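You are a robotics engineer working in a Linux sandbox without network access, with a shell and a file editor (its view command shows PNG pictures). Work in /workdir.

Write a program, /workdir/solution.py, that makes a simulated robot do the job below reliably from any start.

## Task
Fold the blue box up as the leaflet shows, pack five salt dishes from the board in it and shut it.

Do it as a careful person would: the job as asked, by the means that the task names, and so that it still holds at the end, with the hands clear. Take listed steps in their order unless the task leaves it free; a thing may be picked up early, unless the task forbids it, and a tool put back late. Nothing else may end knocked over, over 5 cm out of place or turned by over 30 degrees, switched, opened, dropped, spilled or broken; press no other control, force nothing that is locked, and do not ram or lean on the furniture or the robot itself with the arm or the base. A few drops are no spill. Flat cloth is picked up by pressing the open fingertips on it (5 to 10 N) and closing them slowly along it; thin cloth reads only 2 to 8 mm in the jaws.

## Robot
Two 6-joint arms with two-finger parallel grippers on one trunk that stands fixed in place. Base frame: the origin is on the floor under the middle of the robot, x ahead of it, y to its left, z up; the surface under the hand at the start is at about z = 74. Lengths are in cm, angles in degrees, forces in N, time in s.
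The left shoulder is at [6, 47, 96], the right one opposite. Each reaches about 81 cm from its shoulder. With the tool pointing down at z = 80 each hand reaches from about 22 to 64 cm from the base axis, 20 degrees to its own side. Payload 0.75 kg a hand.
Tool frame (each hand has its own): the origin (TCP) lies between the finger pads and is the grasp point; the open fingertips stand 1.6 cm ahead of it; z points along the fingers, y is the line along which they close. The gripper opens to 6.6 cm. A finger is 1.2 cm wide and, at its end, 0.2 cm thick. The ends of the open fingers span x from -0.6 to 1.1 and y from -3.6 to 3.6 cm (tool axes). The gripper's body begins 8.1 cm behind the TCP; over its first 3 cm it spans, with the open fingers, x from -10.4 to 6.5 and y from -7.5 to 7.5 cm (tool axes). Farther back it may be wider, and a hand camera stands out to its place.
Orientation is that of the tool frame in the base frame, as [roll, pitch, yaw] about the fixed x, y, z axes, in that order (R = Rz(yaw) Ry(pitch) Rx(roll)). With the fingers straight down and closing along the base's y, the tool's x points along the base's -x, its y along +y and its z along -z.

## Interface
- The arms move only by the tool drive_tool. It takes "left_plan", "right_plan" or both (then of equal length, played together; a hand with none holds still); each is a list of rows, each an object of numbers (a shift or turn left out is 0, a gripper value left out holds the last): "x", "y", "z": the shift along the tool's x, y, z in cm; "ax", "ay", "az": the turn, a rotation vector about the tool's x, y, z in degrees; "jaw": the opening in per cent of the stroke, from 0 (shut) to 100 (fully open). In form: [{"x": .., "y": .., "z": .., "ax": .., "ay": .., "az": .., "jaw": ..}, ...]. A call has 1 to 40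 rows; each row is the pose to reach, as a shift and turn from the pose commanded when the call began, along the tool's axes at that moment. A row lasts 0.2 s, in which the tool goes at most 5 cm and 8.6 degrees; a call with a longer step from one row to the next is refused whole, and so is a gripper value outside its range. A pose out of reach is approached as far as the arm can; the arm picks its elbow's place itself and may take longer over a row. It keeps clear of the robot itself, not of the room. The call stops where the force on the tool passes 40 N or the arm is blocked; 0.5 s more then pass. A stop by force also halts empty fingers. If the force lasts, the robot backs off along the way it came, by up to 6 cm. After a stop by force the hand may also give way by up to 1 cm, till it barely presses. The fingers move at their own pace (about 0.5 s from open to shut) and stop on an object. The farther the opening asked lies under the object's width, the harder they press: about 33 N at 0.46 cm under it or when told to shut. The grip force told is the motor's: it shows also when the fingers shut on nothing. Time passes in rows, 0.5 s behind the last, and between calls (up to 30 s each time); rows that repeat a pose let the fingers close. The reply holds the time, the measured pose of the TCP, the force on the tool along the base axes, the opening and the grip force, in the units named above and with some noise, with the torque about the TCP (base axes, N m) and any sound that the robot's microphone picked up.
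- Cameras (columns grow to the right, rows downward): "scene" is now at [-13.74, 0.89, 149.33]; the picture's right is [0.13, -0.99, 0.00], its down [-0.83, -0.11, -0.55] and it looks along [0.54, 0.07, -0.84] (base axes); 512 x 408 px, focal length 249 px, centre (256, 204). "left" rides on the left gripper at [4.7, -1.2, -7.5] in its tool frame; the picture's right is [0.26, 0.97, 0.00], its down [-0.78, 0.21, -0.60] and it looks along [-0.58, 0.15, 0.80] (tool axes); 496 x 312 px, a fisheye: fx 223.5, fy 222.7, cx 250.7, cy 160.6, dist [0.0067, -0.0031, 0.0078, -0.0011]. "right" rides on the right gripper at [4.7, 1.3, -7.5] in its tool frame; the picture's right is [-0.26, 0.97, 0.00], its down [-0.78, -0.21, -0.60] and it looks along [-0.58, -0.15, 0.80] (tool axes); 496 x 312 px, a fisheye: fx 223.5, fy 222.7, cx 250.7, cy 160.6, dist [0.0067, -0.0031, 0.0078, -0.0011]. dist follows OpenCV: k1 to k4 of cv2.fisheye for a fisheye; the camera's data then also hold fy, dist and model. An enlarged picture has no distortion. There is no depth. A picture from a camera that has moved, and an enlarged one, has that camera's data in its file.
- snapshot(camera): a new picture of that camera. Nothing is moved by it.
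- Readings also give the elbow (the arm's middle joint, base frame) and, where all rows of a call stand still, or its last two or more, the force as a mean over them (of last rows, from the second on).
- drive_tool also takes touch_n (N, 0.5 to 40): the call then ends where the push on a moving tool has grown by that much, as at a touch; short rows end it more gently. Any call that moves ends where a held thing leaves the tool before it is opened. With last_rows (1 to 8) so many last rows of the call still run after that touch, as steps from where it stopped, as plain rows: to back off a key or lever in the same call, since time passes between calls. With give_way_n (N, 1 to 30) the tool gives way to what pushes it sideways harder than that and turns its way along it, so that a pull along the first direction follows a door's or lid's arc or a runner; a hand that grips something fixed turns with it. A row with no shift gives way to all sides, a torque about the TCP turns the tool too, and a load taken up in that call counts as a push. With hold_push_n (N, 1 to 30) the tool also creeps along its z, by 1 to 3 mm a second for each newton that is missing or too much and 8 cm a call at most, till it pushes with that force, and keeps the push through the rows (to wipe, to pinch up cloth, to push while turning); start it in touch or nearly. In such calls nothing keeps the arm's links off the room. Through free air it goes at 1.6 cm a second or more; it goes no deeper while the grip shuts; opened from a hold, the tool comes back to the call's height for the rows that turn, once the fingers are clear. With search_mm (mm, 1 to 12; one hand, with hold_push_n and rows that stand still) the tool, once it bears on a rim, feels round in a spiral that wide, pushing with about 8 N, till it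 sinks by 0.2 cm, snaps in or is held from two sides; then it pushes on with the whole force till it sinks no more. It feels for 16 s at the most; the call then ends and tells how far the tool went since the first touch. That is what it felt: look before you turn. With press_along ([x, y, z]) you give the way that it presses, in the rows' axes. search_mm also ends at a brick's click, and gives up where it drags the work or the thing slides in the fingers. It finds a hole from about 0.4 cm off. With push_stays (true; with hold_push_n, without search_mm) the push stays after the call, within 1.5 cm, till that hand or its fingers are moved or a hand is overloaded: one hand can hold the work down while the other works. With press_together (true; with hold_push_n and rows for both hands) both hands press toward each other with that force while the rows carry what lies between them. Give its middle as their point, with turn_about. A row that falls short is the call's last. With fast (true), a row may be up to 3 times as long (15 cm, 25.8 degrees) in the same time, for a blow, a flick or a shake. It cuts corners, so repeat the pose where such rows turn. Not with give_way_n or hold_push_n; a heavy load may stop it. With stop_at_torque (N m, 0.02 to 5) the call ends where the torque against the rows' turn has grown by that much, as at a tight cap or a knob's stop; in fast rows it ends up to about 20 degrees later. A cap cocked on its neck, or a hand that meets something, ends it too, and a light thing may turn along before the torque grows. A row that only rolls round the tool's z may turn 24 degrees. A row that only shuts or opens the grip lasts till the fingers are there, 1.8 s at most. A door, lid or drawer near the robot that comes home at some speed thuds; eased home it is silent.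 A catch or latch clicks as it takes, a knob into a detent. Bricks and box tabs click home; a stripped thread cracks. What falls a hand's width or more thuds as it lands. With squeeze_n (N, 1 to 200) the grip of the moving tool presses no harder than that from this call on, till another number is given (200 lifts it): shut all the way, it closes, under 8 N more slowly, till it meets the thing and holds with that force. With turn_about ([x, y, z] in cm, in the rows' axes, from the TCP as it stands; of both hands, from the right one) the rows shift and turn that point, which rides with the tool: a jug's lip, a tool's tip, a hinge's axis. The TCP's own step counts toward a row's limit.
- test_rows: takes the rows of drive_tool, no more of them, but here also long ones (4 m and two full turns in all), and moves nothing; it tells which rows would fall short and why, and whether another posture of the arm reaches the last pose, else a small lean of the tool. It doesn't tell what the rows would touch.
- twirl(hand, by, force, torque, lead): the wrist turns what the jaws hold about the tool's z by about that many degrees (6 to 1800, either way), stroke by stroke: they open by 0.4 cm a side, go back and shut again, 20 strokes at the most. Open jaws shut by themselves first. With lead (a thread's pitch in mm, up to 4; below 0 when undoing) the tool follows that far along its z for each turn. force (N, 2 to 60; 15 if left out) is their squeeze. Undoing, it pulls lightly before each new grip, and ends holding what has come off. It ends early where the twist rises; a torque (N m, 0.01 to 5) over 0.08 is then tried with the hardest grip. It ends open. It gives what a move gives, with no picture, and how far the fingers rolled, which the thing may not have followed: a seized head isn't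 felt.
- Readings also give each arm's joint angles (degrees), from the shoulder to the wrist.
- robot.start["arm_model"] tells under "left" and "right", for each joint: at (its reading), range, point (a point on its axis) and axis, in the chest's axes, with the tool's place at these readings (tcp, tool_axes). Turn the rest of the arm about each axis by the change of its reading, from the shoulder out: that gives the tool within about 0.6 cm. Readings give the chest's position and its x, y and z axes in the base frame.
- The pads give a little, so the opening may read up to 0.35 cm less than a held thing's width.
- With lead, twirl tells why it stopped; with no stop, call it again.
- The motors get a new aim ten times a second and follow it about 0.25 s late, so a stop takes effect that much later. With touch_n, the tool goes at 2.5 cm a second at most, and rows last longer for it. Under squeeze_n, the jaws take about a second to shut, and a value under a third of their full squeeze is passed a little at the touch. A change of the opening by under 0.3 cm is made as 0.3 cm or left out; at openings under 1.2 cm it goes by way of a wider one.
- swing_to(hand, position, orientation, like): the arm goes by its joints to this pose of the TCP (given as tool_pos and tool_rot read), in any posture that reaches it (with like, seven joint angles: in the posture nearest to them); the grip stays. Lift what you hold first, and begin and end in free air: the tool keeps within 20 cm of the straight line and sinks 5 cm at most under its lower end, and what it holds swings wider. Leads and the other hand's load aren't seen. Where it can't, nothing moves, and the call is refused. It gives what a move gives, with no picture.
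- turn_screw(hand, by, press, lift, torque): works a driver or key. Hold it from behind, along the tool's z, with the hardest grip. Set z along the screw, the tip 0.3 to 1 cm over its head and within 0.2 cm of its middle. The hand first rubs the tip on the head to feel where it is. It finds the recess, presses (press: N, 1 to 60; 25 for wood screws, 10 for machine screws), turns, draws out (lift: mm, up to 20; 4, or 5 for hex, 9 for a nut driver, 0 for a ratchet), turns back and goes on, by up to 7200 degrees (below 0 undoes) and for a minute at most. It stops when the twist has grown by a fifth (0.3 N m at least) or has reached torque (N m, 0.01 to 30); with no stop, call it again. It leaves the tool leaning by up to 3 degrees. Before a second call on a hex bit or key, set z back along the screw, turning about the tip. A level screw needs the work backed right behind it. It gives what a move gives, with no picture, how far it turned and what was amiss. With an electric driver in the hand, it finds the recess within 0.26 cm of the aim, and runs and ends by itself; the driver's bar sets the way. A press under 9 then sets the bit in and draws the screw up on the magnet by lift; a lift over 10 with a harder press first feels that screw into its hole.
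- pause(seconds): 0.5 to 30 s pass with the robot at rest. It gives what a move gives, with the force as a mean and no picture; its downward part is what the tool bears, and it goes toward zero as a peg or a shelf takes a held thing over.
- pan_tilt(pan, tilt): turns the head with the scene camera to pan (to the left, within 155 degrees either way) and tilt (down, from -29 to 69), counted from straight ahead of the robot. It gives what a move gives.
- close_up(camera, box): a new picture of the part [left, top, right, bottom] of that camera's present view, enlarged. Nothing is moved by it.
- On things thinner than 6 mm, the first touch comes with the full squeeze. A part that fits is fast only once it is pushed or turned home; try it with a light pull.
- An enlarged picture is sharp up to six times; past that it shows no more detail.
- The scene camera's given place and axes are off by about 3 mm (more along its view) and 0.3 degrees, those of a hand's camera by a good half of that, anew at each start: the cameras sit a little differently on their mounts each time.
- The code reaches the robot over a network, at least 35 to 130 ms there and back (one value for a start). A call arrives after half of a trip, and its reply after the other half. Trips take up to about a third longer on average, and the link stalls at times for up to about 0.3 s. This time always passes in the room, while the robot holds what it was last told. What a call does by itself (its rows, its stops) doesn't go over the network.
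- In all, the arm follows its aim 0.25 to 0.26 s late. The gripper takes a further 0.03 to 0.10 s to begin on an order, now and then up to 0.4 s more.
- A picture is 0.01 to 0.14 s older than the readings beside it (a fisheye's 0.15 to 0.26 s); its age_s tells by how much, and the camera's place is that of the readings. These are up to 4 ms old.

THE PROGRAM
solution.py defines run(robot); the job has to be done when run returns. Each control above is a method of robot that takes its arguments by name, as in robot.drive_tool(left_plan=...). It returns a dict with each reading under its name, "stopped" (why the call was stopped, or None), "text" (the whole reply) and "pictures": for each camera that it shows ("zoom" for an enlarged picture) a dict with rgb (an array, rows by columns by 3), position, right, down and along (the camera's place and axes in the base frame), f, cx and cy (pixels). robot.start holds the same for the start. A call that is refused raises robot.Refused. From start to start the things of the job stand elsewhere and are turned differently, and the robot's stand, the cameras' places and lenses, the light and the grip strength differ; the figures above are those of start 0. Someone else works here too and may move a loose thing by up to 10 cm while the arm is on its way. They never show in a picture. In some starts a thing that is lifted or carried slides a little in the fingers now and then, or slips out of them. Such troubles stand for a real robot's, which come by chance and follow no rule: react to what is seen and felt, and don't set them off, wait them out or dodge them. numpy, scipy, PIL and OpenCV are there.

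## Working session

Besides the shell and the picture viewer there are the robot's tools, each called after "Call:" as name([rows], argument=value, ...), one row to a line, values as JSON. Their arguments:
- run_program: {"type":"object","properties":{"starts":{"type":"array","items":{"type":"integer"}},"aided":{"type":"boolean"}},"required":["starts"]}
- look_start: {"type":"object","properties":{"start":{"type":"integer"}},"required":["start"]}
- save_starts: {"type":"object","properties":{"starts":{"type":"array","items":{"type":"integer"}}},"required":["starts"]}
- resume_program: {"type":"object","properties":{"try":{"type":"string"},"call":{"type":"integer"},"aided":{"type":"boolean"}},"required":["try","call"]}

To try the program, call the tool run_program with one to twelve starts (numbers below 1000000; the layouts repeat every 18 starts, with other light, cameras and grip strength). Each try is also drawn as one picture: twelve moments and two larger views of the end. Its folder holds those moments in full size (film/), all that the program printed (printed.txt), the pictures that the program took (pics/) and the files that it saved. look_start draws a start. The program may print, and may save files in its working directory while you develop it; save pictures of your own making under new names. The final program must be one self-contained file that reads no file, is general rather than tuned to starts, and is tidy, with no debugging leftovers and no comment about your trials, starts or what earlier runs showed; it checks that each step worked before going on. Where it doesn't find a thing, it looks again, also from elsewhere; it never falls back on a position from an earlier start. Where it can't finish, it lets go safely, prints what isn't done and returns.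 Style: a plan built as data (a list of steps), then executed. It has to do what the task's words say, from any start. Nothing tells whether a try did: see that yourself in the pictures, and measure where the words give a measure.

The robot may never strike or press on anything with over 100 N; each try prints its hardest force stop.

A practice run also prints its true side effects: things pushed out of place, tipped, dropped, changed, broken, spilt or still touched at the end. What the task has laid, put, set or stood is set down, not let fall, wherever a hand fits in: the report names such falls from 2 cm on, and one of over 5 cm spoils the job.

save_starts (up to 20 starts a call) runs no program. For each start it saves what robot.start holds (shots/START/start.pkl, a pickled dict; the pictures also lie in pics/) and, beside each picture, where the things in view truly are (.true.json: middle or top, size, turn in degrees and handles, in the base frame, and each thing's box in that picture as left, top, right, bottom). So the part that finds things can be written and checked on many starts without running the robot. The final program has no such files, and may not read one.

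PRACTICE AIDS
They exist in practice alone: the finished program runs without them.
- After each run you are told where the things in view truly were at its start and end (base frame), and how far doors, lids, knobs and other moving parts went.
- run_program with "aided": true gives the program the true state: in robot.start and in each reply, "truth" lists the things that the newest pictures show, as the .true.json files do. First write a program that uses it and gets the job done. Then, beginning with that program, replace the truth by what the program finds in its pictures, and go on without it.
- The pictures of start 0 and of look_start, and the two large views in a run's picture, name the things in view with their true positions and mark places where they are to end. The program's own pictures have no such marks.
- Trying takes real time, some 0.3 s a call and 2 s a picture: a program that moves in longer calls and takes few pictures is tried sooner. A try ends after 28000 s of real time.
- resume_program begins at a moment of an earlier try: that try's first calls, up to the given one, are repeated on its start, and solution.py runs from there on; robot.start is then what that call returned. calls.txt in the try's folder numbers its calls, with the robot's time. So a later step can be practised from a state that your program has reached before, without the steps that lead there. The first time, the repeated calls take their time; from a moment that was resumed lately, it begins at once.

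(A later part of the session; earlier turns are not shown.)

```bash
cd /workdir; cat src/f_bench.py
```

```text
# ---------------------------------------------------------------- the work bench

# A piece of work for one hand: the ways in, through the work and out again, and the panels that it may touch.
Stroke = namedtuple("Stroke", "enter work leave touched")
ROOMY = 1.0         # a posture with this clearance is taken without a further search


def all_ways(stroke):
    return stroke.enter + stroke.work + stroke.leave


class Bench(Rig):
    """The arms with what they know of the room."""

    def __init__(self, robot):
        super().__init__(robot)
        self.box, self.table = None, 74.0
        self.things = np.zeros((1, 3))
        self.holding = dict.fromkeys(SIDES)     # the way at which a hand presses on the card

    def here(self, side):
        arm = self.arms[side]
        return Way(arm.tip(arm.goal), arm.opening)

    def room(self, side, ways, other=None, touched=(), needed=-np.inf):
        return clearance(self.arms[side], ways, self.table, self.things, other, touched, needed)

    def choose(self, side, make, variants, other=None):
        """The first variant whose stroke has room enough, else the one with the most."""
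        best = (-0.3, None)
        for variant in variants:
            stroke = make(*variant)
            room = self.room(side, all_ways(stroke), other, stroke.touched, best[0])
            if room > best[0]:
                best = room, variant
            if room >= ROOMY:
                break
        if best[1] is None:
            raise Trouble(f"the {side} hand has no room for its work")
        self.note(side, make.__name__, best)
        return best[1]

    def note(self, *what):
        pass

    def above(self, way, height=7.0):
        """The same way with the lower fingertip lifted to a height over the table."""
        lowest = way.pose[2, 3] - abs(way.pose[2, 1]) * way.gap / 2
        return Way(shifted(way.pose, max(1.0, self.table + height - lowest) * Z_AXIS), way.gap, box=way.box)

    def route(self, side, goal):
        """The roomiest of some routes through the air, with its clearance."""
        arm, start = self.arms[side], self.here(side)
        q0, q1 = arm.goal, arm.joints_for(goal.pose)
        other = arm_cloud(self.arms[OTHER[side]], [self.here(OTHER[side])])
        count = int(max(apart(start.pose, goal.pose)[0] / 2.5, np.abs(q1 - q0).max() / 8)) + 3
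        best = (-np.inf, None)
        for lift, straight in product((0, 4, 9, 15), (1, 0)):
            ways = []
            for t in np.linspace(0, 1, count + 1)[1:]:
                pose = arm.tip(q0 + t * (q1 - q0))
                line = start.pose[:3, 3] + t * (goal.pose[:3, 3] - start.pose[:3, 3])
                rise = lift * min(1, 4 * t, 4 - 4 * t) * Z_AXIS
                ways.append(Way(shifted(pose, straight * (line - pose[:3, 3]) + rise), goal.gap, box=self.box))
            room = self.room(side, ways[:-1], other, needed=best[0])
            if room > best[0]:
                best = room, ways
            if room >= ROOMY:
                break
        return best

    def travel(self, side, goal):
        self.let_go(side)
        room, ways = self.route(side, goal)
        if room < 0.3 and not self.holding[OTHER[side]]:
            self.park(OTHER[side])
            room, ways = self.route(side, goal)
        if room < -0.3:
            raise Trouble(f"the {side} hand finds no way through")
        self.go(side, ways, speed=14)

    def park(self, side):
        """Take a hand out of the way, and out of the scene camera's view of the box."""
        s = SIGN[side]
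        goal = Way(frame(hand(-40 * s), (36, 24 if s > 0 else -52, self.table + 16)), self.arms[side].opening)
        if apart(self.here(side).pose, goal.pose)[0] > 1:
            self.let_go(side)
            self.go(side, self.route(side, goal)[1], speed=14)

    # -------------------------------------------- holding the card down

    def pressing(self, x, y, heading, lean, bank, gap, boxes, touched):
        """Fingertips on the card that lies on the table, while the box takes the given shapes."""
        pose = frame(self.box.hand(heading, lean, bank), self.box.at(x, y, CARD))
        pose = shifted(pose, (pose[2, 3] - apply(pose, hand_points(gap))[:, 2].min()) * Z_AXIS)
        down = Way(pose, gap, box=self.box)
        return Stroke([self.above(down), self.above(down, 1.3)], [down._replace(box=box) for box in boxes], [], touched)

    def press(self, side, stroke, force):
        other = arm_cloud(self.arms[OTHER[side]], [self.here(OTHER[side])])
        if self.room(side, [way._replace(box=None) for way in stroke.enter], other) < ROOMY:
            self.park(OTHER[side])
        self.travel(side, stroke.enter[0])
        self.go(side, stroke.enter[1:], settle=1)
        down = stroke.work[0]
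        self.go(side, [down, Way(down.pose, down.gap, -force * Z_AXIS)], speed=2, mode=PRESSING)
        self.holding[side] = stroke

    def let_go(self, side):
        stroke, self.holding[side] = self.holding[side], None
        if stroke:
            self.go(side, stroke.enter[::-1], speed=12, mode=PRESSING)

    def bearing(self, side, point):
        """The way from an arm's shoulder to a point, in degrees from the box's x."""
        way = (point - self.arms[side].shoulder) @ self.box.pose[:3, :3]
        return np.degrees(np.arctan2(way[1], way[0]))

    def hold_for(self, worker, stroke, spots, panels=(), force=15.0):
        """Let the other hand hold the card down at the first of the spots that leaves room for the stroke."""
        side, touched = OTHER[worker], ("floor", *panels)
        other = arm_cloud(self.arms[worker], all_ways(stroke)[::2] + stroke.work[-1:])
        boxes = [way.box for way in stroke.work[::-4]]
        now = self.holding[side]
        if now and now.touched == touched and min(
                np.linalg.norm(now.work[0].pose[:3, 3] - self.box.at(*spot, CARD)) for spot in spots) < 1.5:
            if self.room(side, [now.work[0]._replace(box=box) for box in boxes], other, touched) >= 0.7 * ROOMY:
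                return

        def holder(gap, spot, turn, lean):
            return self.pressing(*spot, self.bearing(side, self.box.at(*spot, 0)) + turn, lean, 0, gap, boxes, touched)

        variant = self.choose(side, holder, product((STROKE, 3.5), spots, (0, 25, -25, 50, -50), (12, 24, 30, 36, 0)), other)
        self.let_go(worker)
        self.press(side, holder(*variant), force)

    # -------------------------------------------- folding with one finger

    def finger_way(self, box, name, spot, R, which, gap=STROKE, off=0.0):
        """One finger at a panel's outer face, or `off` from it, and above the table."""
        pose = shifted(touching(box, name, spot, R, which, gap), -off * box.frames()[name][:3, 2])
        lowest = apply(pose, finger(which, gap)[:14])[:, 2].min()
        return Way(shifted(pose, max(0.0, self.table + 0.2 - lowest) * Z_AXIS), gap, box=box)

    def perform(self, side, stroke, wait, speed=4.0):
        self.travel(side, stroke.enter[0])
        self.go(side, stroke.enter[1:], settle=1)
        self.go(side, stroke.work, speed=speed, mode=LOADED)
        self.wait(wait)
        self.check(side)
        self.go(side, stroke.leave, speed=8, mode=LOADED)

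    def check(self, side):
        pass
```

```bash
cd /workdir; cat src/g_folds.py; cat dev/x1.py; cat solution.py
```

```text
FLAP = ("front", "top", "inner")


def settled(held):
    """The angle to which a crease springs back after it was held for some seconds."""
    return 0.635 * held - 7


class Folder(Bench):
    """The folds of the leaflet."""

    def floor_spots(self, side, xs, nearest):
        """Places on the floor for a holding hand, from `nearest` back toward its own side."""
        s = SIGN[side]
        return [(x, y) for y in np.arange(nearest, 9.1 * s, 1.5 * s) for x in xs]

    def drag(self, goal):
        """Slide the flat blank to a new place under two fingertips."""
        poses = [blend(self.box.pose, goal, t) for t in np.linspace(0, 1, 5)]

        def slide(heading, lean):
            press = self.pressing(3.0, 0, heading, lean, 0, STROKE, [self.box], ("floor",))
            hold = inverse(self.box.pose) @ press.work[0].pose
            ways = [Way(pose @ hold, STROKE, box=Box(pose, self.box.angles)) for pose in poses]
            return press._replace(work=ways, leave=[self.above(ways[-1])])

        stroke = slide(*self.choose("right", slide, product((0, 30, 60, -30), (0, 12))))
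        self.press("right", stroke, 8.0)
        pull = 3.0 * unit(goal[:3, 3] - self.box.pose[:3, 3]) - 8.0 * Z_AXIS
        self.go("right", [way._replace(force=pull) for way in stroke.work[1:]], speed=4, mode=PRESSING)
        self.holding["right"], self.box = None, stroke.work[-1].box
        self.go("right", stroke.leave, mode=PRESSING)

    def peel_side(self, force=5.0):
        """Push a fingertip against the right side's edge and lift the edge by friction."""
        name, out = "right side", -self.box.pose[:3, 1]

        def edge(bank, x, lean, level=0.1):
            R = self.box.hand(0, lean, bank)

            def way(angle, off, up=0.0, push=0.0):
                box = self.box.folded({name: angle})
                panel = box.frames()[name]
                point = apply(panel, (x, -SIDE_TOP - off, level)) + up * Z_AXIS
                return Way(frame(R, point + R[:, 1] * STROKE / 2), STROKE, push * panel[:3, 1], box)

            start = self.box.angles[name]
            lift = [way(start + (45 - start) * t, -0.15 - 0.15 * t, push=force) for t in np.linspace(0, 1, 10)]
            return Stroke([self.above(way(start, 0.5)), way(start, 0.4, 0.7)],
                          [way(start, 0.4, -0.25), way(start, 0.3), way(start, -0.05)] + lift,
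                          [way(45, 0), way(45, 1.3), self.above(way(45, 1.3), 5)],
                          (name, "right front ear", "right back ear"))

        variant = self.choose("right", edge, product((45, 40, 35), (0, 3, -3), (0, -10, 10)))
        self.hold_for("right", edge(*variant), self.floor_spots("left", (0,), -1.0))
        self.look()
        stroke = edge(*variant)
        self.travel("right", stroke.enter[0])
        self.go("right", stroke.enter[1:], settle=2)
        landed = self.go("right", stroke.work[:1], speed=2, mode=PRESSING)[2] - 0.25
        stroke = edge(*variant, 0.12 + landed)
        self.go("right", stroke.work[1:3], speed=2, mode=PRESSING)
        self.go("right", stroke.work[3:4], speed=2, mode=PRESSING)
        for way in stroke.work[4:]:
            self.go("right", [way], speed=2, mode=LOADED)
        self.wait(4)
        self.check("right")
        self.go("right", stroke.leave, speed=5, mode=PRESSING)

    def fold_side(self, side, peak=171, wait=8):
        """Bend a side wall well past where it is to stand, since it springs back."""
        s, name = SIGN[side], side + " side"

        def overbend(bank, heading, x, gap=2.4):
            R, start = self.box.hand(heading, 0, -s * bank), self.box.angles[name]

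            def way(angle, off=0.0):
                return self.finger_way(self.box.folded({name: angle}), name, (x, s * (HALF_Y + 3.0)), R, s, gap, off)

            first = way(start, 0.4)
            first = first._replace(pose=shifted(first.pose, 1.5 * s * self.box.pose[:3, 1]))
            back = [way(angle) for angle in np.linspace(peak, 0.58 * peak, 6)[1:]] + [way(0.5 * peak, 0.8)]
            return Stroke([self.above(first), first],
                          [way(start, 0.3)] + [way(t) for t in np.r_[start + 5:min(peak, 120):9, 120:peak:2, peak]],
                          back + [self.above(back[-1])], (name, side + " front ear", side + " back ear"))

        variant = self.choose(side, overbend, product((30, 24, 36), (0, -12, 12), (0, -3, 3)))
        self.hold_for(side, overbend(*variant), self.floor_spots(OTHER[side], (0,), 1.0 * s))
        self.look()
        self.perform(side, overbend(*variant), wait)

    def fold_ear(self, side, end):
        """Pinch an ear from above and swing it in by the wrist, well past square."""
        s, e, name = SIGN[side], {"front": -1, "back": 1}[end], f"{side} {end} ear"

        def ear(peak, heading):
            start, wall = self.box.angles[name], self.box.angles[side + " side"]
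            spot, turn = (e * (EAR_X + 2.8), s * (HALF_Y + 2.0), CARD / 2), rot((-90 * s, 0, 0)) @ hand(heading)

            def way(angle, gap=0.0):
                share = np.interp(angle - max(start, 0), (0, 30), (0, 1)) * (gap == 0)
                box = self.box.folded({name: angle, side + " side": wall + share * (90.5 - wall)})
                panel = box.frames()[name]
                return Way(frame(panel[:3, :3] @ turn, apply(panel, spot)), gap, -3.0 * share * Z_AXIS, box)

            around, done = way(start, 3.0), way(settled(peak), 2.0)
            return Stroke([self.above(around, 7.5), self.above(around, 4.8), around],
                          [way(start)] * 3 + [way(t) for t in np.r_[start + 6:peak:7, peak]],
                          [way(t) for t in np.linspace(peak, settled(peak), 7)[1:]] + [done, self.above(done, 7.5)],
                          (name, side + " side"))

        variant = self.choose("right", ear, product((152, 125, 100), (0, 180)))
        if side == "right":
            self.hold_for("right", ear(*variant), self.floor_spots("left", (0,), 3.0))
        else:
            self.park("left")
        self.look()
        self.perform("right", ear(*variant), 7)

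    def pin_for(self, stroke, name, spots):
        """The left hand's shut fingertips hold a panel on the table, close to its crease."""
        other = arm_cloud(self.arms["right"], all_ways(stroke))
        boxes = [way.box for way in stroke.work[::-3]]

        def pin(spot, turn, lean, bank):
            heading = self.bearing("left", self.box.at(*spot, 0)) + turn
            return self.pressing(*spot, heading, lean, bank, 0.0, boxes, (name, "floor"))

        variant = self.choose("left", pin, product(spots, (0, -25, 25, -50), (12, 24, 36), (0, 12, -12)), other)
        self.press("left", pin(*variant), 16.0)

    def crease_by_lever(self, name):
        """Start a crease of the floor: the left hand pins the panel, the right one lifts the floor by the right side."""
        x, share, pins = {"left side": (2.5, 1.0, [(x, HALF_Y + 1.2) for x in (2, 0, 4)]),
                          "front": (2.8, 0.6, [(-HALF_X - 1.2, y) for y in (1, 4, 6)]),
                          "back": (-2.8, 0.6, [(HALF_X + 1.2, y) for y in (1, 4, 6)])}[name]

        def lever(angle, lean):
            wall = self.box.frames()["right side"] @ frame(p=(x, -HALF_Y - 1.2, CARD / 2))
            grip = inverse(self.box.pose) @ wall @ frame(rot((90, 0, 0)) @ hand(0, -np.sign(x) * lean))

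            def way(tip, gap=0.0):
                box = self.box.tipped(name, tip)
                R = (self.box.tipped(name, share * tip).pose @ grip)[:3, :3]
                return Way(frame(R, box.at(*grip[:3, 3])), gap, box=box)

            around = way(0, 2.5)
            over = around._replace(pose=around.pose @ frame(p=(0, 0, -3.8)))
            return Stroke([self.above(over, 9), over, around], [way(t) for t in np.linspace(0, angle, 9)],
                          [around, over, self.above(over, 9)], ("right side", "floor"))

        variant = self.choose("right", lever, product((50, 44), (15, 5, -5, 25) if share < 1 else (0, -12, 12)))
        self.pin_for(lever(*variant), name, pins)
        self.look()
        stroke = lever(*variant)
        self.travel("right", stroke.enter[0])
        self.go("right", stroke.enter[1:2], settle=1)
        self.go("right", stroke.enter[2:], speed=5)
        self.go("right", stroke.work[:1], mode=PRESSING, dwell=2)
        self.go("right", stroke.work[1:], speed=6, mode=LOADED)
        self.wait(6)
        self.check("right")
        self.go("right", stroke.work[:3:-1], speed=10, mode=LOADED)
        self.let_go("left")
        self.go("right", stroke.work[3::-1], speed=8, mode=LOADED)
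        self.go("right", stroke.leave, mode=PRESSING)

    def raise_wall(self, wall):
        """A finger goes under the front flap or the lid from the right and pushes the wall up against the ears."""
        def under_flap(spot, bank, heading, lean):
            R, (name, x, y) = self.box.hand(heading, lean, bank), spot
            start = self.box.angles[wall]

            def way(t, off=0.0):
                box = self.box.folded({wall: start + t * (90 - start)})
                if name != wall:
                    box = box.folded({flap: box.angles[flap] + t * give for flap, give in gives.items()})
                return self.finger_way(box, name, (x, y), R, -1, off=off)

            def beside(way):
                return way._replace(pose=shifted(way.pose, -(y + reach + 1.3) * self.box.pose[:3, 1]))

            first, back = way(0, 0.3), [way(t) for t in (0.85, 0.7, 0.55)] + [way(0.4, 0.3)]
            return Stroke([self.above(beside(first), 9), beside(first)], [first] + [way(t) for t in np.linspace(0.08, 1, 10)],
                          back + [beside(back[-1]), self.above(beside(back[-1]), 11)], touched)

        if wall == "front":
            spots, headings, leans = [("inner", -12.4, -11.3), ("inner", -11.5, -11.3)], (10, 25, 40), (0, -12, -24)
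            gives, reach, touched, hold = {"top": 7, "inner": 5}, 12.6, FLAP, 4.5
        else:
            spots, headings, leans = [("right wing", 14.5, -14.3)], (-10, -25, 0), (0, 12, -12, 24)
            gives, reach, touched, hold = {"lid": 4, "right wing": 4}, WING_END, ("right wing", "lid", "back"), -1.0
        variant = self.choose("right", under_flap, product(spots, (30, 24, 40), headings, leans))
        self.hold_for("right", under_flap(*variant), self.floor_spots("left", (hold,), 3.0), ("back",) * (wall == "front"))
        self.look()
        self.perform("right", under_flap(*variant), 5)

    def straddling(self, pose, spare, box):
        """From a frame with shut fingers inside the front wall, the way with the other finger `spare` before it."""
        points = apply(inverse(box.pose) @ pose, finger(1, 0.0)[::2])
        across = (pose[:3, 1] @ box.pose[:3, 0])
        gap = max(0.0, (points[points[:, 2] < WALL + CARD, 0].max(initial=-9) + HALF_X + CARD / 2 + spare) / -across)
        return Way(pose @ frame(p=(0, gap / 2, 0)), gap, box=box)

    def roll_front(self):
        """One finger rolls the inner wall over the ears until its tabs meet the floor. A slanted pinch then lifts
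        them over it, and a loose grip strokes them down into their slots."""
        def rolled(y, lean, x, z, bank, spare=0.0):
            box = self.box.folded(dict(zip(FLAP, (90, 80, 100))))
            return self.straddling(frame(box.hand(90, lean, bank), box.at(x, y, z)), spare, box)

        def roll(y, lean):
            shapes = [(*[self.box.angles[name] for name in FLAP], 0, 2.7), (90, 8, 5, -20, 2.7), (91, 45, 8, -22, 2.7),
                      (90, 85, 15, -5, 2.9), (89, 97, 35, 14, 3.1), (89, 97, 58, 26, 3.2)]
            if self.box.angles["top"] > 30:
                shapes[1:3] = [(88, shapes[0][1] + 5, shapes[0][2] + 5, -10, 2.7)] * 2
                shapes[3] = (90, 85, max(15, shapes[0][2]), -5, 2.9)

            def way(t, off=0.0):
                *angles, bank, along = [np.interp(t, range(len(shapes)), values) for values in zip(*shapes)]
                box = self.box.folded(dict(zip(FLAP, angles)))
                pose = self.finger_way(box, "inner", (-TOP_END - along, y), box.hand(90, lean, bank), -1, 0.0, off).pose
                return self.straddling(pose, np.interp(t, (3, 5), (0.7, 0.15)), box)

            first, opened = way(0, 0.8), rolled(y, lean, -4.6, 1.5, 3, 0.8)
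            return Stroke([self.above(first, 11), first], [way(t) for t in np.linspace(0.25, 5, 20)],
                          [rolled(y, lean, -5.4, 1.2, 34), opened, self.above(opened, 10)], FLAP + ("right front ear",))

        variant = self.choose("right", roll, product((-8.0, -6), (5, 15, -5)))
        self.hold_for("right", roll(*variant), self.floor_spots("left", (4.5,), 3.0), ("back",))
        self.look()
        stroke, arm = roll(*variant), self.arms["right"]
        self.travel("right", stroke.enter[0])
        self.go("right", stroke.enter[1:], settle=1)
        self.go("right", stroke.work, speed=4, mode=LOADED)
        self.heard = ""
        for _ in range(4):
            wide, shut = stroke.work[-1], rolled(*variant, -5.4, 1.4, 26)
            for _ in range(14):
                before = arm.gap
                share = np.clip((wide.gap - arm.gap + 0.3) / (wide.gap - shut.gap), 0, 1)
                self.go("right", [Way(blend(wide.pose, shut.pose, share), 0.0)], speed=3, mode=PRESSING, dwell=6)
                self.check("right")
                if abs(before - arm.gap) < 0.03:
                    break
            self.go("right", [Way(about(self.box.at(-HALF_X, 0, WALL), 8 * self.box.pose[:3, 1]) @ shut.pose, 0.0)],
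                    speed=2, mode=PRESSING, dwell=6)
            self.check("right")
            loose = [rolled(*variant, -5.35, z, bank, 0.05) for z, bank in ((1.2, 26), (1.3, 14), (1.2, 3), (0.7, 3))]
            self.go("right", loose, speed=2, mode=PRESSING, dwell=6)
            self.check("right")
            if "click" in self.heard:
                break
        self.go("right", stroke.leave[1:], speed=6, mode=PRESSING)
def job(g):
    g.focus=(-4,0,2); g.mag=5; g.check=lambda side: g.peek('held',side=side,pic=False); h=g.hold_for; g.hold_for=lambda *a,**k:None
    g.roll_front(); g.hold_for=h; g.box=g.box.folded({'front':90,'top':83,'inner':97}); g.focus=(5,0,2); g.mag=3.5; g.see('rolled',('right',)); print(g.heard)
    g.crease_by_lever('back'); g.box=g.box.folded({'back':21}); g.see('levered')
    g.raise_wall('back'); g.see('raised')
import sys; sys.path.insert(0,'/workdir/dev')
from h2 import *
exec(open('/workdir/dev/x1.py').read())
def run(robot):
    g=load(robot,'059_start8/c247')
    job(g)
```

```bash
cd /workdir; cat src/d_vision.py; cat dev/h2.py dev/fake.py dev/lib.py dev/sheet.py
```

```text
# ---------------------------------------------------------------- pictures

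class View:
    """A picture with its camera's true frame (columns: right, down, along)."""

    def __init__(self, picture, pose):
        self.pose, self.rgb = pose, picture["rgb"]
        self.focal = vec(picture["f"], picture.get("fy", picture["f"]))
        self.centre = vec(picture["cx"], picture["cy"])
        self.dist = picture["dist"] if picture.get("model") == "fisheye" else None
        self.colour = self.rgb.astype(np.float32)
        self.blue = self.colour[..., 2] - self.colour[..., 0]
        self.hue = self.blue / (self.colour[..., 2] + self.colour[..., 0] + 12)

    def project(self, points, pose=None):
        local = apply(inverse(self.pose if pose is None else pose), points)
        if self.dist is None:
            return self.centre + self.focal * local[..., :2] / np.maximum(local[..., 2:], 1e-3)
        r = np.maximum(np.linalg.norm(local[..., :2], axis=-1, keepdims=True), 1e-9)
        t = np.arctan2(r, local[..., 2:])
        bent = t * (1 + sum(k * t ** (2 * i + 2) for i, k in enumerate(self.dist)))
        return self.centre + self.focal * local[..., :2] * bent / r

    def rays(self, pixels):
        m = (np.asarray(pixels, float) - self.centre) / self.focal
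        if self.dist is None:
            local = np.concatenate([m, np.ones_like(m[..., :1])], -1)
        else:
            bent = t = np.maximum(np.linalg.norm(m, axis=-1, keepdims=True), 1e-9)
            for _ in range(4):
                t = bent / (1 + sum(k * t ** (2 * i + 2) for i, k in enumerate(self.dist)))
            local = np.concatenate([m / bent * np.sin(t), np.cos(t)], -1)
        return unit(local @ self.pose[:3, :3].T)

    def on_level(self, pixels, z):
        rays, eye = self.rays(pixels), self.pose[:3, 3]
        return eye + rays * (z - eye[2]) / np.minimum(rays[..., 2:], -1e-3)

    def holds(self, pixels, margin=3):
        size = vec(*self.rgb.shape[1::-1])
        ok = np.all((pixels > margin) & (pixels < size - margin), axis=-1)
        if self.dist is not None:
            ok &= np.linalg.norm((pixels - self.centre) / self.focal, axis=-1) < 1.05
        return ok

    @staticmethod
    def sample(layer, pixels):
        return map_coordinates(layer, [pixels[..., 1] - 0.5, pixels[..., 0] - 0.5], order=1, mode="nearest")


def outline_samples(spacing=0.4):
    """Points along every panel's outline on the flat blank: panel, point, direction of the edge, way out."""
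    rows = []
    for k, (_, _, _, outline) in enumerate(PANELS.values()):
        corners = np.array(outline, float)
        for a, b in zip(corners, np.roll(corners, -1, 0)):
            length, along = np.linalg.norm(b - a), unit(b - a)
            out = vec(-along[1], along[0])
            if cv2.pointPolygonTest(corners.astype(np.float32), tuple((a + b) / 2 + 0.02 * out), False) > 0:
                out = -out
            if length > 0.7:
                count = int(length / spacing)
                for t in 0.2 + (length - 0.4) * (np.arange(count) + 0.5) / count:
                    rows.append([k, *(a + t * along), CARD / 2, *along, 0, *out, 0])
    rows = np.array(rows)
    return rows[:, 0].astype(int), rows[:, 1:4], rows[:, 4:7], rows[:, 7:10]


EDGE_PANEL, EDGE_POINT, EDGE_ALONG, EDGE_OUT = outline_samples()


def cast(frames, eye, rays):
    """How far each ray runs to each panel; infinite where it misses."""
    depth = np.full((len(frames), len(rays)), np.inf)
    for k, T in enumerate(frames):
        origin, way = apply(inverse(T), eye), rays @ T[:3, :3]
        for level in (0.0, CARD):
            t = (level - origin[2]) / np.where(np.abs(way[:, 2]) < 1e-9, 1e-9, way[:, 2])
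            cell = np.floor(np.clip((origin[:2] + t[:, None] * way[:, :2] + (17, 19)) * GRID, 0,
                                    np.array(PANEL_MASKS.shape[1:]) - 1)).astype(int)
            hit = (t > 0) & PANEL_MASKS[k, cell[:, 0], cell[:, 1]]
            depth[k] = np.where(hit, np.minimum(depth[k], t), depth[k])
    return depth


def place(frames, panel, points):
    return np.einsum("nij,nj->ni", frames[panel, :3, :3], points) + frames[panel, :3, 3]


def visible_edges(box, view):
    """The box's edge points that the view shows: panel, point on the blank, pixel, the way out in the picture,
    and the panel seen behind (-1 for none)."""
    frames, eye = np.array(list(box.frames().values())), view.pose[:3, 3]
    turn = frames[EDGE_PANEL, :3, :3]
    to_eye = np.einsum("nji,nj->ni", turn, eye - place(frames, EDGE_PANEL, EDGE_POINT))
    face = np.sign(to_eye[:, 2])
    points = EDGE_POINT + np.outer(np.where((to_eye * EDGE_OUT).sum(1) > 0, -face, face), Z_AXIS) * CARD / 2
    world = place(frames, EDGE_PANEL, points)
    pixels = view.project(world)
    along = unit(view.project(place(frames, EDGE_PANEL, points + 0.02 * EDGE_ALONG)) - pixels)
    normal = np.c_[-along[:, 1], along[:, 0]]
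    inward = view.project(place(frames, EDGE_PANEL, EDGE_POINT - 0.3 * EDGE_OUT)) - pixels
    normal *= -np.sign((inward * normal).sum(1))[:, None]
    keep = np.flatnonzero(view.holds(pixels) & ((world - eye) @ view.pose[:3, 2] > 1))
    panel, points, pixels, normal = EDGE_PANEL[keep], points[keep], pixels[keep], normal[keep]
    distance = np.linalg.norm(world[keep] - eye, axis=1)
    depth = cast(frames, eye, view.rays(np.r_[pixels - normal, pixels + 2.5 * normal]))
    before, behind = depth[:, :len(keep)], depth[:, len(keep):]
    before[panel, np.arange(len(keep))] = np.inf
    seen = (before.min(0) > distance - 0.35) & (behind.min(0) > distance - 0.6)
    behind = np.where(np.isinf(behind.min(0)), -1, behind.argmin(0))
    return panel[seen], points[seen], pixels[seen], normal[seen], behind[seen]


def match_outline(box, view, reach):
    """Where the box's outline against the background lies in the picture, within `reach` pixels of the model's."""
    panel, points, pixels, normal, behind = visible_edges(box, view)
    free = behind < 0
    panel, points, pixels, normal = panel[free], points[free], pixels[free], normal[free]
    steps = np.arange(-reach, reach + 0.1, 0.5)
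    line = pixels[:, None] + normal[:, None] * steps[None, :, None]
    n = normal[:, None]
    drop = view.sample(view.blue, line - n) - view.sample(view.blue, line + n)
    drop *= (view.sample(view.hue, line - 2.5 * n) > 0.1) & (view.sample(view.hue, line + 2.5 * n) < -0.05)
    drop *= view.holds(line)
    best = (drop * (1 - 0.3 * np.abs(steps) / reach)).argmax(1)
    peak = drop[np.arange(len(best)), best]
    weight = np.clip(drop - 0.6 * peak[:, None], 0, None) * (np.abs(steps - steps[best][:, None]) < 2.5)
    shift = (weight * steps).sum(1) / np.maximum(weight.sum(1), 1e-9)
    found = peak > 22
    return panel[found], points[found], (pixels + normal * shift[:, None])[found], normal[found]


def misfit(box, view, match, pose=None):
    panel, points, target, normal = match
    world = place(np.array(list(box.frames().values())), panel, points)
    return ((view.project(world, pose) - target) * normal).sum(1)


def locate_camera(box, view, reaches=(30, 20, 12, 7, 4, 3)):
    """Correct the view's frame so that the box's outline fits. Returns the matched edge points."""
    for reach in reaches:
        match = match_outline(box, view, reach)
        if len(match[0]) < 30:
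            return None
        fit = least_squares(lambda x: np.r_[misfit(box, view, match, view.pose @ nudge(x)), 0.2 * x],
                            np.zeros(6), loss="soft_l1", f_scale=0.3 + reach / 10, max_nfev=15)
        view.pose = view.pose @ nudge(fit.x)
    good = np.abs(misfit(box, view, match)) < 0.8
    return tuple(m[good] for m in match) if good.sum() >= 60 and good.mean() > 0.7 else None


def find_blank(view, table):
    """The flat blank's pose, roughly, by matching its shape on the table."""
    cell = 0.5
    x, y = np.meshgrid(np.arange(0, 85, cell), np.arange(-75, 45, cell), indexing="ij")
    pixels = view.project(np.stack([x, y, np.full_like(x, table + CARD)], -1))
    hue = view.sample(view.hue, pixels)
    bright = view.sample(view.colour.max(2), pixels) > 70
    evidence = (((hue > 0.13) * 1.0 - (hue < -0.08)) * bright * view.holds(pixels)).astype(np.float32)
    shape, best = PANEL_MASKS.any(0), (0.0, None)
    u, v = np.meshgrid(*[np.arange(-30, 30, cell)] * 2, indexing="ij")
    padded = cv2.copyMakeBorder(evidence, 60, 60, 60, 60, cv2.BORDER_CONSTANT, value=0)
    for yaw in np.arange(-90, 90, 2.0):
        i = np.clip((cosd(yaw) * u + sind(yaw) * v + 17) * GRID, 0, shape.shape[0] - 1).astype(int)
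        j = np.clip((cosd(yaw) * v - sind(yaw) * u + 19) * GRID, 0, shape.shape[1] - 1).astype(int)
        inside = shape[i, j].astype(np.float32)
        template = 2 * inside - cv2.dilate(inside, np.ones((7, 7)))
        score = cv2.matchTemplate(padded, template, cv2.TM_CCORR) / inside.sum()
        i, j = np.unravel_index(score.argmax(), score.shape)
        if score[i, j] > best[0]:
            best = score[i, j], frame(rot_z(yaw), (i * cell, j * cell - 75, table))
    return Box(best[1]) if best[0] > 0.45 else None


def calibrate(box, arms, scene_error, shots):
    """Fit the blank's place, the arms' joint offsets and the cameras' mounts to pictures of the flat blank.
    A shot is (side or None for the scene camera, readings or the given camera frame, view, match)."""
    def unpack(x):
        for k, side in enumerate(SIDES):
            arms[side].offset, arms[side].mount = x[10 + 12 * k:16 + 12 * k], x[16 + 12 * k:22 + 12 * k]
        return Box(box.pose @ frame(rot_z(x[3]), x[:3])), x[4:10]

    weights = []
    for _, _, view, match in shots:
        slope = np.array([misfit(box, view, match, view.pose @ nudge(d)) - misfit(box, view, match)
                          for d in 0.01 * np.eye(6)]) / 0.01
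        spread = np.linalg.inv(slope @ slope.T + 1e-3 * np.eye(6)) * 0.7 ** 2
        weights.append(np.linalg.inv(np.linalg.cholesky(spread + np.diag([0.03] * 3 + [0.08] * 3) ** 2)))
    prior = np.r_[50, 50, 0.15, 50, 0.3, 0.3, 0.5, [0.3] * 3, np.tile([1.5, 1, 1.5, 4, 4, 4] + [0.18] * 6, 2)]

    def errors(x):
        moved, error = unpack(x)
        out = []
        for (side, given, view, _), weight in zip(shots, weights):
            eye = given @ nudge(error) if side is None else arms[side].eye(given)
            step = inverse(inverse(box.pose) @ view.pose) @ inverse(moved.pose) @ eye
            out.append(weight @ np.r_[step[:3, 3], rotvec(step[:3, :3])])
        return np.r_[np.concatenate(out), x / prior]

    fit = least_squares(errors, np.zeros(34), loss="soft_l1", f_scale=2.0, x_scale=np.minimum(prior, 1))
    moved, scene_error[:] = unpack(fit.x)
    return moved, np.sqrt((fit.fun[:6 * len(shots)].reshape(-1, 6) ** 2).mean(1))


exec(open('/workdir/dev/lib.py').read())
import builtins,os
_log=open('log.txt','w')
def print(*a,**k): builtins.print(*a,file=_log,flush=True)
class Counted:
    def __init__(s,robot,n=0): s.r=robot;s.n=n;s.start=robot.start;s.Refused=robot.Refused
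    def __getattr__(s,k):
        f=getattr(s.r,k)
        def call(**kw):
            s.n+=1; r=f(**kw)
            extra=[l for l in r['text'].split('\n') if k in('drive_tool','pause') and not l.startswith(("time_s","left_","right_","chest","head","left joints","right joints","stops so far","stopped in"))]
            if extra or r['stopped']: print('NOTE',s.n,(r['stopped'] or '')[:90],extra)
            return r
        return call
TN={'front wall':'front','wall top':'top','inner wall':'inner','back wall':'back','left lid wing':'left wing','right lid wing':'right wing','lid flap':'tuck'}
def short(n): return ''.join(w[0] for w in n.split()) if ' ' in n else n
def things(r):
    T=r['truth']; return T['things'] if isinstance(T,dict) else T
_k=[0]
class Dev(Folder):
    cams=('scene',); mag=3.5; focus=(2,0,2)
    def note(s,*w): print('  ',*[('%.1f %s'%(x[0],np.round(np.hstack(x[1]),1)) if isinstance(x,tuple) else x) for x in w])
    def save(s,name=None):
        d={k:v for k,v in s.__dict__.items() if k not in ('robot','every','every_out','watch','focus','mag','extra') and not callable(v)}; pickle.dump((d,s.robot.n),open((name or 'c%d'%s.robot.n)+'.pkl','wb'))
    def zoom(s,P,mag):
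        v=s.scene; u=v.project(np.array(P,float)); w,h=256/mag,204/mag; u=np.clip(u,(w,h),(512-w,408-h))
        r=s.robot.close_up(camera='scene',box=[int(u[0]-w),int(u[1]-h),int(u[0]+w),int(u[1]+h)]); p=r['pictures']['zoom']
        return View(p,camera_frame(p)@nudge(s.scene_error)),r
    def peek(s,tag='',update=False,side=None,cams=(),pic=True):
        v,r=s.zoom(s.box.at(*s.focus),s.mag); T={t['name']:t for t in things(r)}
        for c in cams:
            r=s.robot.snapshot(camera=c); T.update({t['name']:t for t in things(r)})
        if pic:
            _k[0]+=1; im=v.rgb[:,:,::-1].copy(); cv2.putText(im,'[%d] %s'%(s.robot.n,tag),(5,20),0,0.6,(0,0,255),2); cv2.imwrite('p%02d.png'%_k[0],im)
        A={TN.get(n[9:],n[9:]):t['now'] for n,t in T.items() if 'now' in t}; b=T.get('blue box')
        txt='[%d] %s %s | %s'%(s.robot.n,tag,'%s %d tilt %d'%(b['centre'][:2],b['yaw']+90,b['tilt']) if b else '',' '.join('%s=%.0f'%(short(n),A[n]) for n in CREASES if n in A and abs(A[n])>1.5 and abs(A[n]-s.shown.get(n,0))>1.5))
        s.shown.update(A)
        if side: a=s.arms[side]; txt+=' tip %s F %s gap %.2f'%(apply(inverse(s.box.pose),a.tip()[:3,3]),a.force.round(),a.gap)
        print(txt)
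        if update:
            s.box=s.box.folded(A); P=[];Q=[]
            for n,t in T.items():
                loc={'':(0,0),'left side':(0,HALF_Y),'right side':(0,-HALF_Y),'front':(-HALF_X,0),'back':(HALF_X,0)}.get(TN.get(n[9:],n[9:])) if n.startswith('blue box') else None
                if loc is not None: P.append(loc); Q.append((t.get('pivot') or t['centre'])[:2])
            if len(P)>=3:
                P=np.array(P,float);Q=np.array(Q);a=P-P.mean(0);b=Q-Q.mean(0)
                R=rot_z(np.degrees(np.arctan2((a[:,0]*b[:,1]-a[:,1]*b[:,0]).sum(),(a*b).sum()))); p=Q.mean(0)-R[:2,:2]@P.mean(0)
                if not hasattr(s,'fudge'): s.fudge=s.box.pose[:2,3]-p
                s.box.pose=frame(R,(*(p+s.fudge),s.table))
        s.save()
    def look(s,tag='look',pic=False,cams=()): s.peek(tag,True,pic=pic,cams=cams)
    def see(s,tag,cams=()): s.look(tag,True,cams)
    every=0; watch=FLAP
    def check(s,side): s.peek('held',side=side)
    pics=True
    def perform(g,side,stroke,wait,speed=4.0):
        if not g.every: return super().perform(side,stroke,wait,speed)
        g.travel(side,stroke.enter[0]); g.go(side,stroke.enter[1:],settle=1)
        def part(ways,every):
            for k in range(0,len(ways),every):
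                w=ways[k:k+every]; g.go(side,w,speed=speed,mode=LOADED); g.peek('%s'%np.round([w[-1].box.angles[n] for n in g.watch]),side=side,cams=g.extra)
        part(stroke.work,g.every); g.wait(wait)
        if g.every_out: part(stroke.leave,g.every_out)
        else: g.go(side,stroke.leave,speed=8,mode=LOADED)
    every_out=0; extra=()
def true_things(start,easel):
    t=truth_of(start); P=[]
    for d in t['dishes']: P+=[(d[0]+2.05*cosd(a),d[1]+2.05*sind(a),z) for a in range(0,360,24) for z in (76.4,77.6)]
    if 'board' in t: P+=list(apply(frame(rot_z(t['board']['yaw']),t['board']['centre']),block(-8,8,-12.5,12.5,0.59,0.6,1.0)))
    a,b=np.array(easel,float); n=unit(vec((b-a)[1],-(b-a)[0])); n*=np.sign(n[0])
    P+=[(*(p+n*0.25*h),74+h) for p in np.linspace(a,b,24) for h in np.arange(0,40,1.5)]
    return np.array(P)
def load(robot,path,cls=None):
    g=(cls or Dev).__new__(cls or Dev)
    o,n=pickle.load(open('/workdir/runs/'+path+'.pkl','rb'))
    g.__dict__.update(o); g.robot=Counted(robot,n); g.shown={}
    return g
def hand_pic(g,side,P,mag=3,tag=''):
    """close-up from a hand camera toward a box point"""
    a=g.arms[side]; p=g.robot.start['pictures'][side] if side in g.robot.start['pictures'] else pickle.load(open('/workdir/shots/8/start.pkl','rb'))['pictures'][side]
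    u=View(p,a.eye(a.joints)).project(g.box.at(*P)); w,h=248/mag,156/mag; u=np.clip(u,(w,h),(496-w,312-h))
    r=g.robot.close_up(camera=side,box=[int(u[0]-w),int(u[1]-h),int(u[0]+w),int(u[1]+h)])
    _k[0]+=1; im=r['pictures']['zoom']['rgb'][:,:,::-1].copy(); im=np.clip(im*1.6,0,255).astype(np.uint8); cv2.putText(im,'[%d] %s'%(g.robot.n,tag),(5,20),0,0.6,(0,0,255),2); cv2.imwrite('p%02d.png'%_k[0],im)
"""runs steps against a perfect robot with no physics, to try the planning"""
import sys,os; sys.path.insert(0,'/workdir/dev'); os.chdir('/tmp')
import h2
from h2 import *
h2._log=sys.stdout
class Fake(Dev):
    def drive(s,side,track,mode):
        a=s.arms[side]; path,gaps,forces=zip(*track); aims=a.aims(path,forces); rows,_=plan_rows(a,aims,gaps); assert len(rows)<=40
        a.command,a.opening,a.push,a.joints,a.gap=a.tool(aims[-1]),gaps[-1],forces[-1],path[-1],gaps[-1]; s.calls+=1; s.rows+=len(rows); return len(track)
    def wait(s,t): pass
    def peek(s,*a,**k): pass
class NoRobot: start=None; Refused=None
def fake(path):
    g=load(NoRobot,path,Fake); g.calls=g.rows=0; return g
exec(open('/workdir/dev/why.py').read())
import glob as _g
for _f in sorted(_g.glob('/workdir/src/[a-y]_*.py')): exec(compile(open(_f).read(),_f,'exec'))
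import pickle, json, sys, time
np.set_printoptions(suppress=True,precision=2,linewidth=200)
def sheet(ims,cols,scale=1.0):
    h=max(i.shape[0] for i in ims); w=max(i.shape[1] for i in ims)
    rows=(len(ims)+cols-1)//cols
    o=np.zeros((rows*h,cols*w,3),np.uint8)
    for k,i in enumerate(ims):
        o[k//cols*h:k//cols*h+i.shape[0],k%cols*w:k%cols*w+i.shape[1]]=i
    if scale!=1: o=cv2.resize(o,None,fx=scale,fy=scale,interpolation=cv2.INTER_AREA if scale<1 else cv2.INTER_CUBIC)
    return o
def truth_of(s):
    th={'dishes':[]}
    for c in ['scene','left','right']:
        for t in json.load(open(f'/workdir/shots/{s}/pics/000_{c}.true.json'))['things']:
            if t['name']=='salt dish':
                if t['centre'] not in th['dishes']: th['dishes'].append(t['centre'])
            else: th[t['name']]=t
    return th
def start_of(s): return pickle.load(open(f'/workdir/shots/{s}/start.pkl','rb'))
exec(open('/workdir/dev/lib.py').read())
import glob
run=sorted(glob.glob('/workdir/runs/*'))[-1] if len(sys.argv)<2 or sys.argv[1]=='-' else '/workdir/runs/'+sys.argv[1]
f=sorted(glob.glob(run+'/p[0-9]*.png'))
if len(sys.argv)>2: f=[f[int(i)-1] for i in sys.argv[2].split(',')]
if not f: cv2.imwrite('/workdir/v/a.png',np.zeros((8,8,3),np.uint8))
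if f: cv2.imwrite('/workdir/v/a.png',sheet([cv2.imread(x) for x in f],4 if len(f)>6 else 3,0.75 if len(f)>6 else 0.9))
print(run); print(open(run+'/log.txt').read()[-6000:])
```

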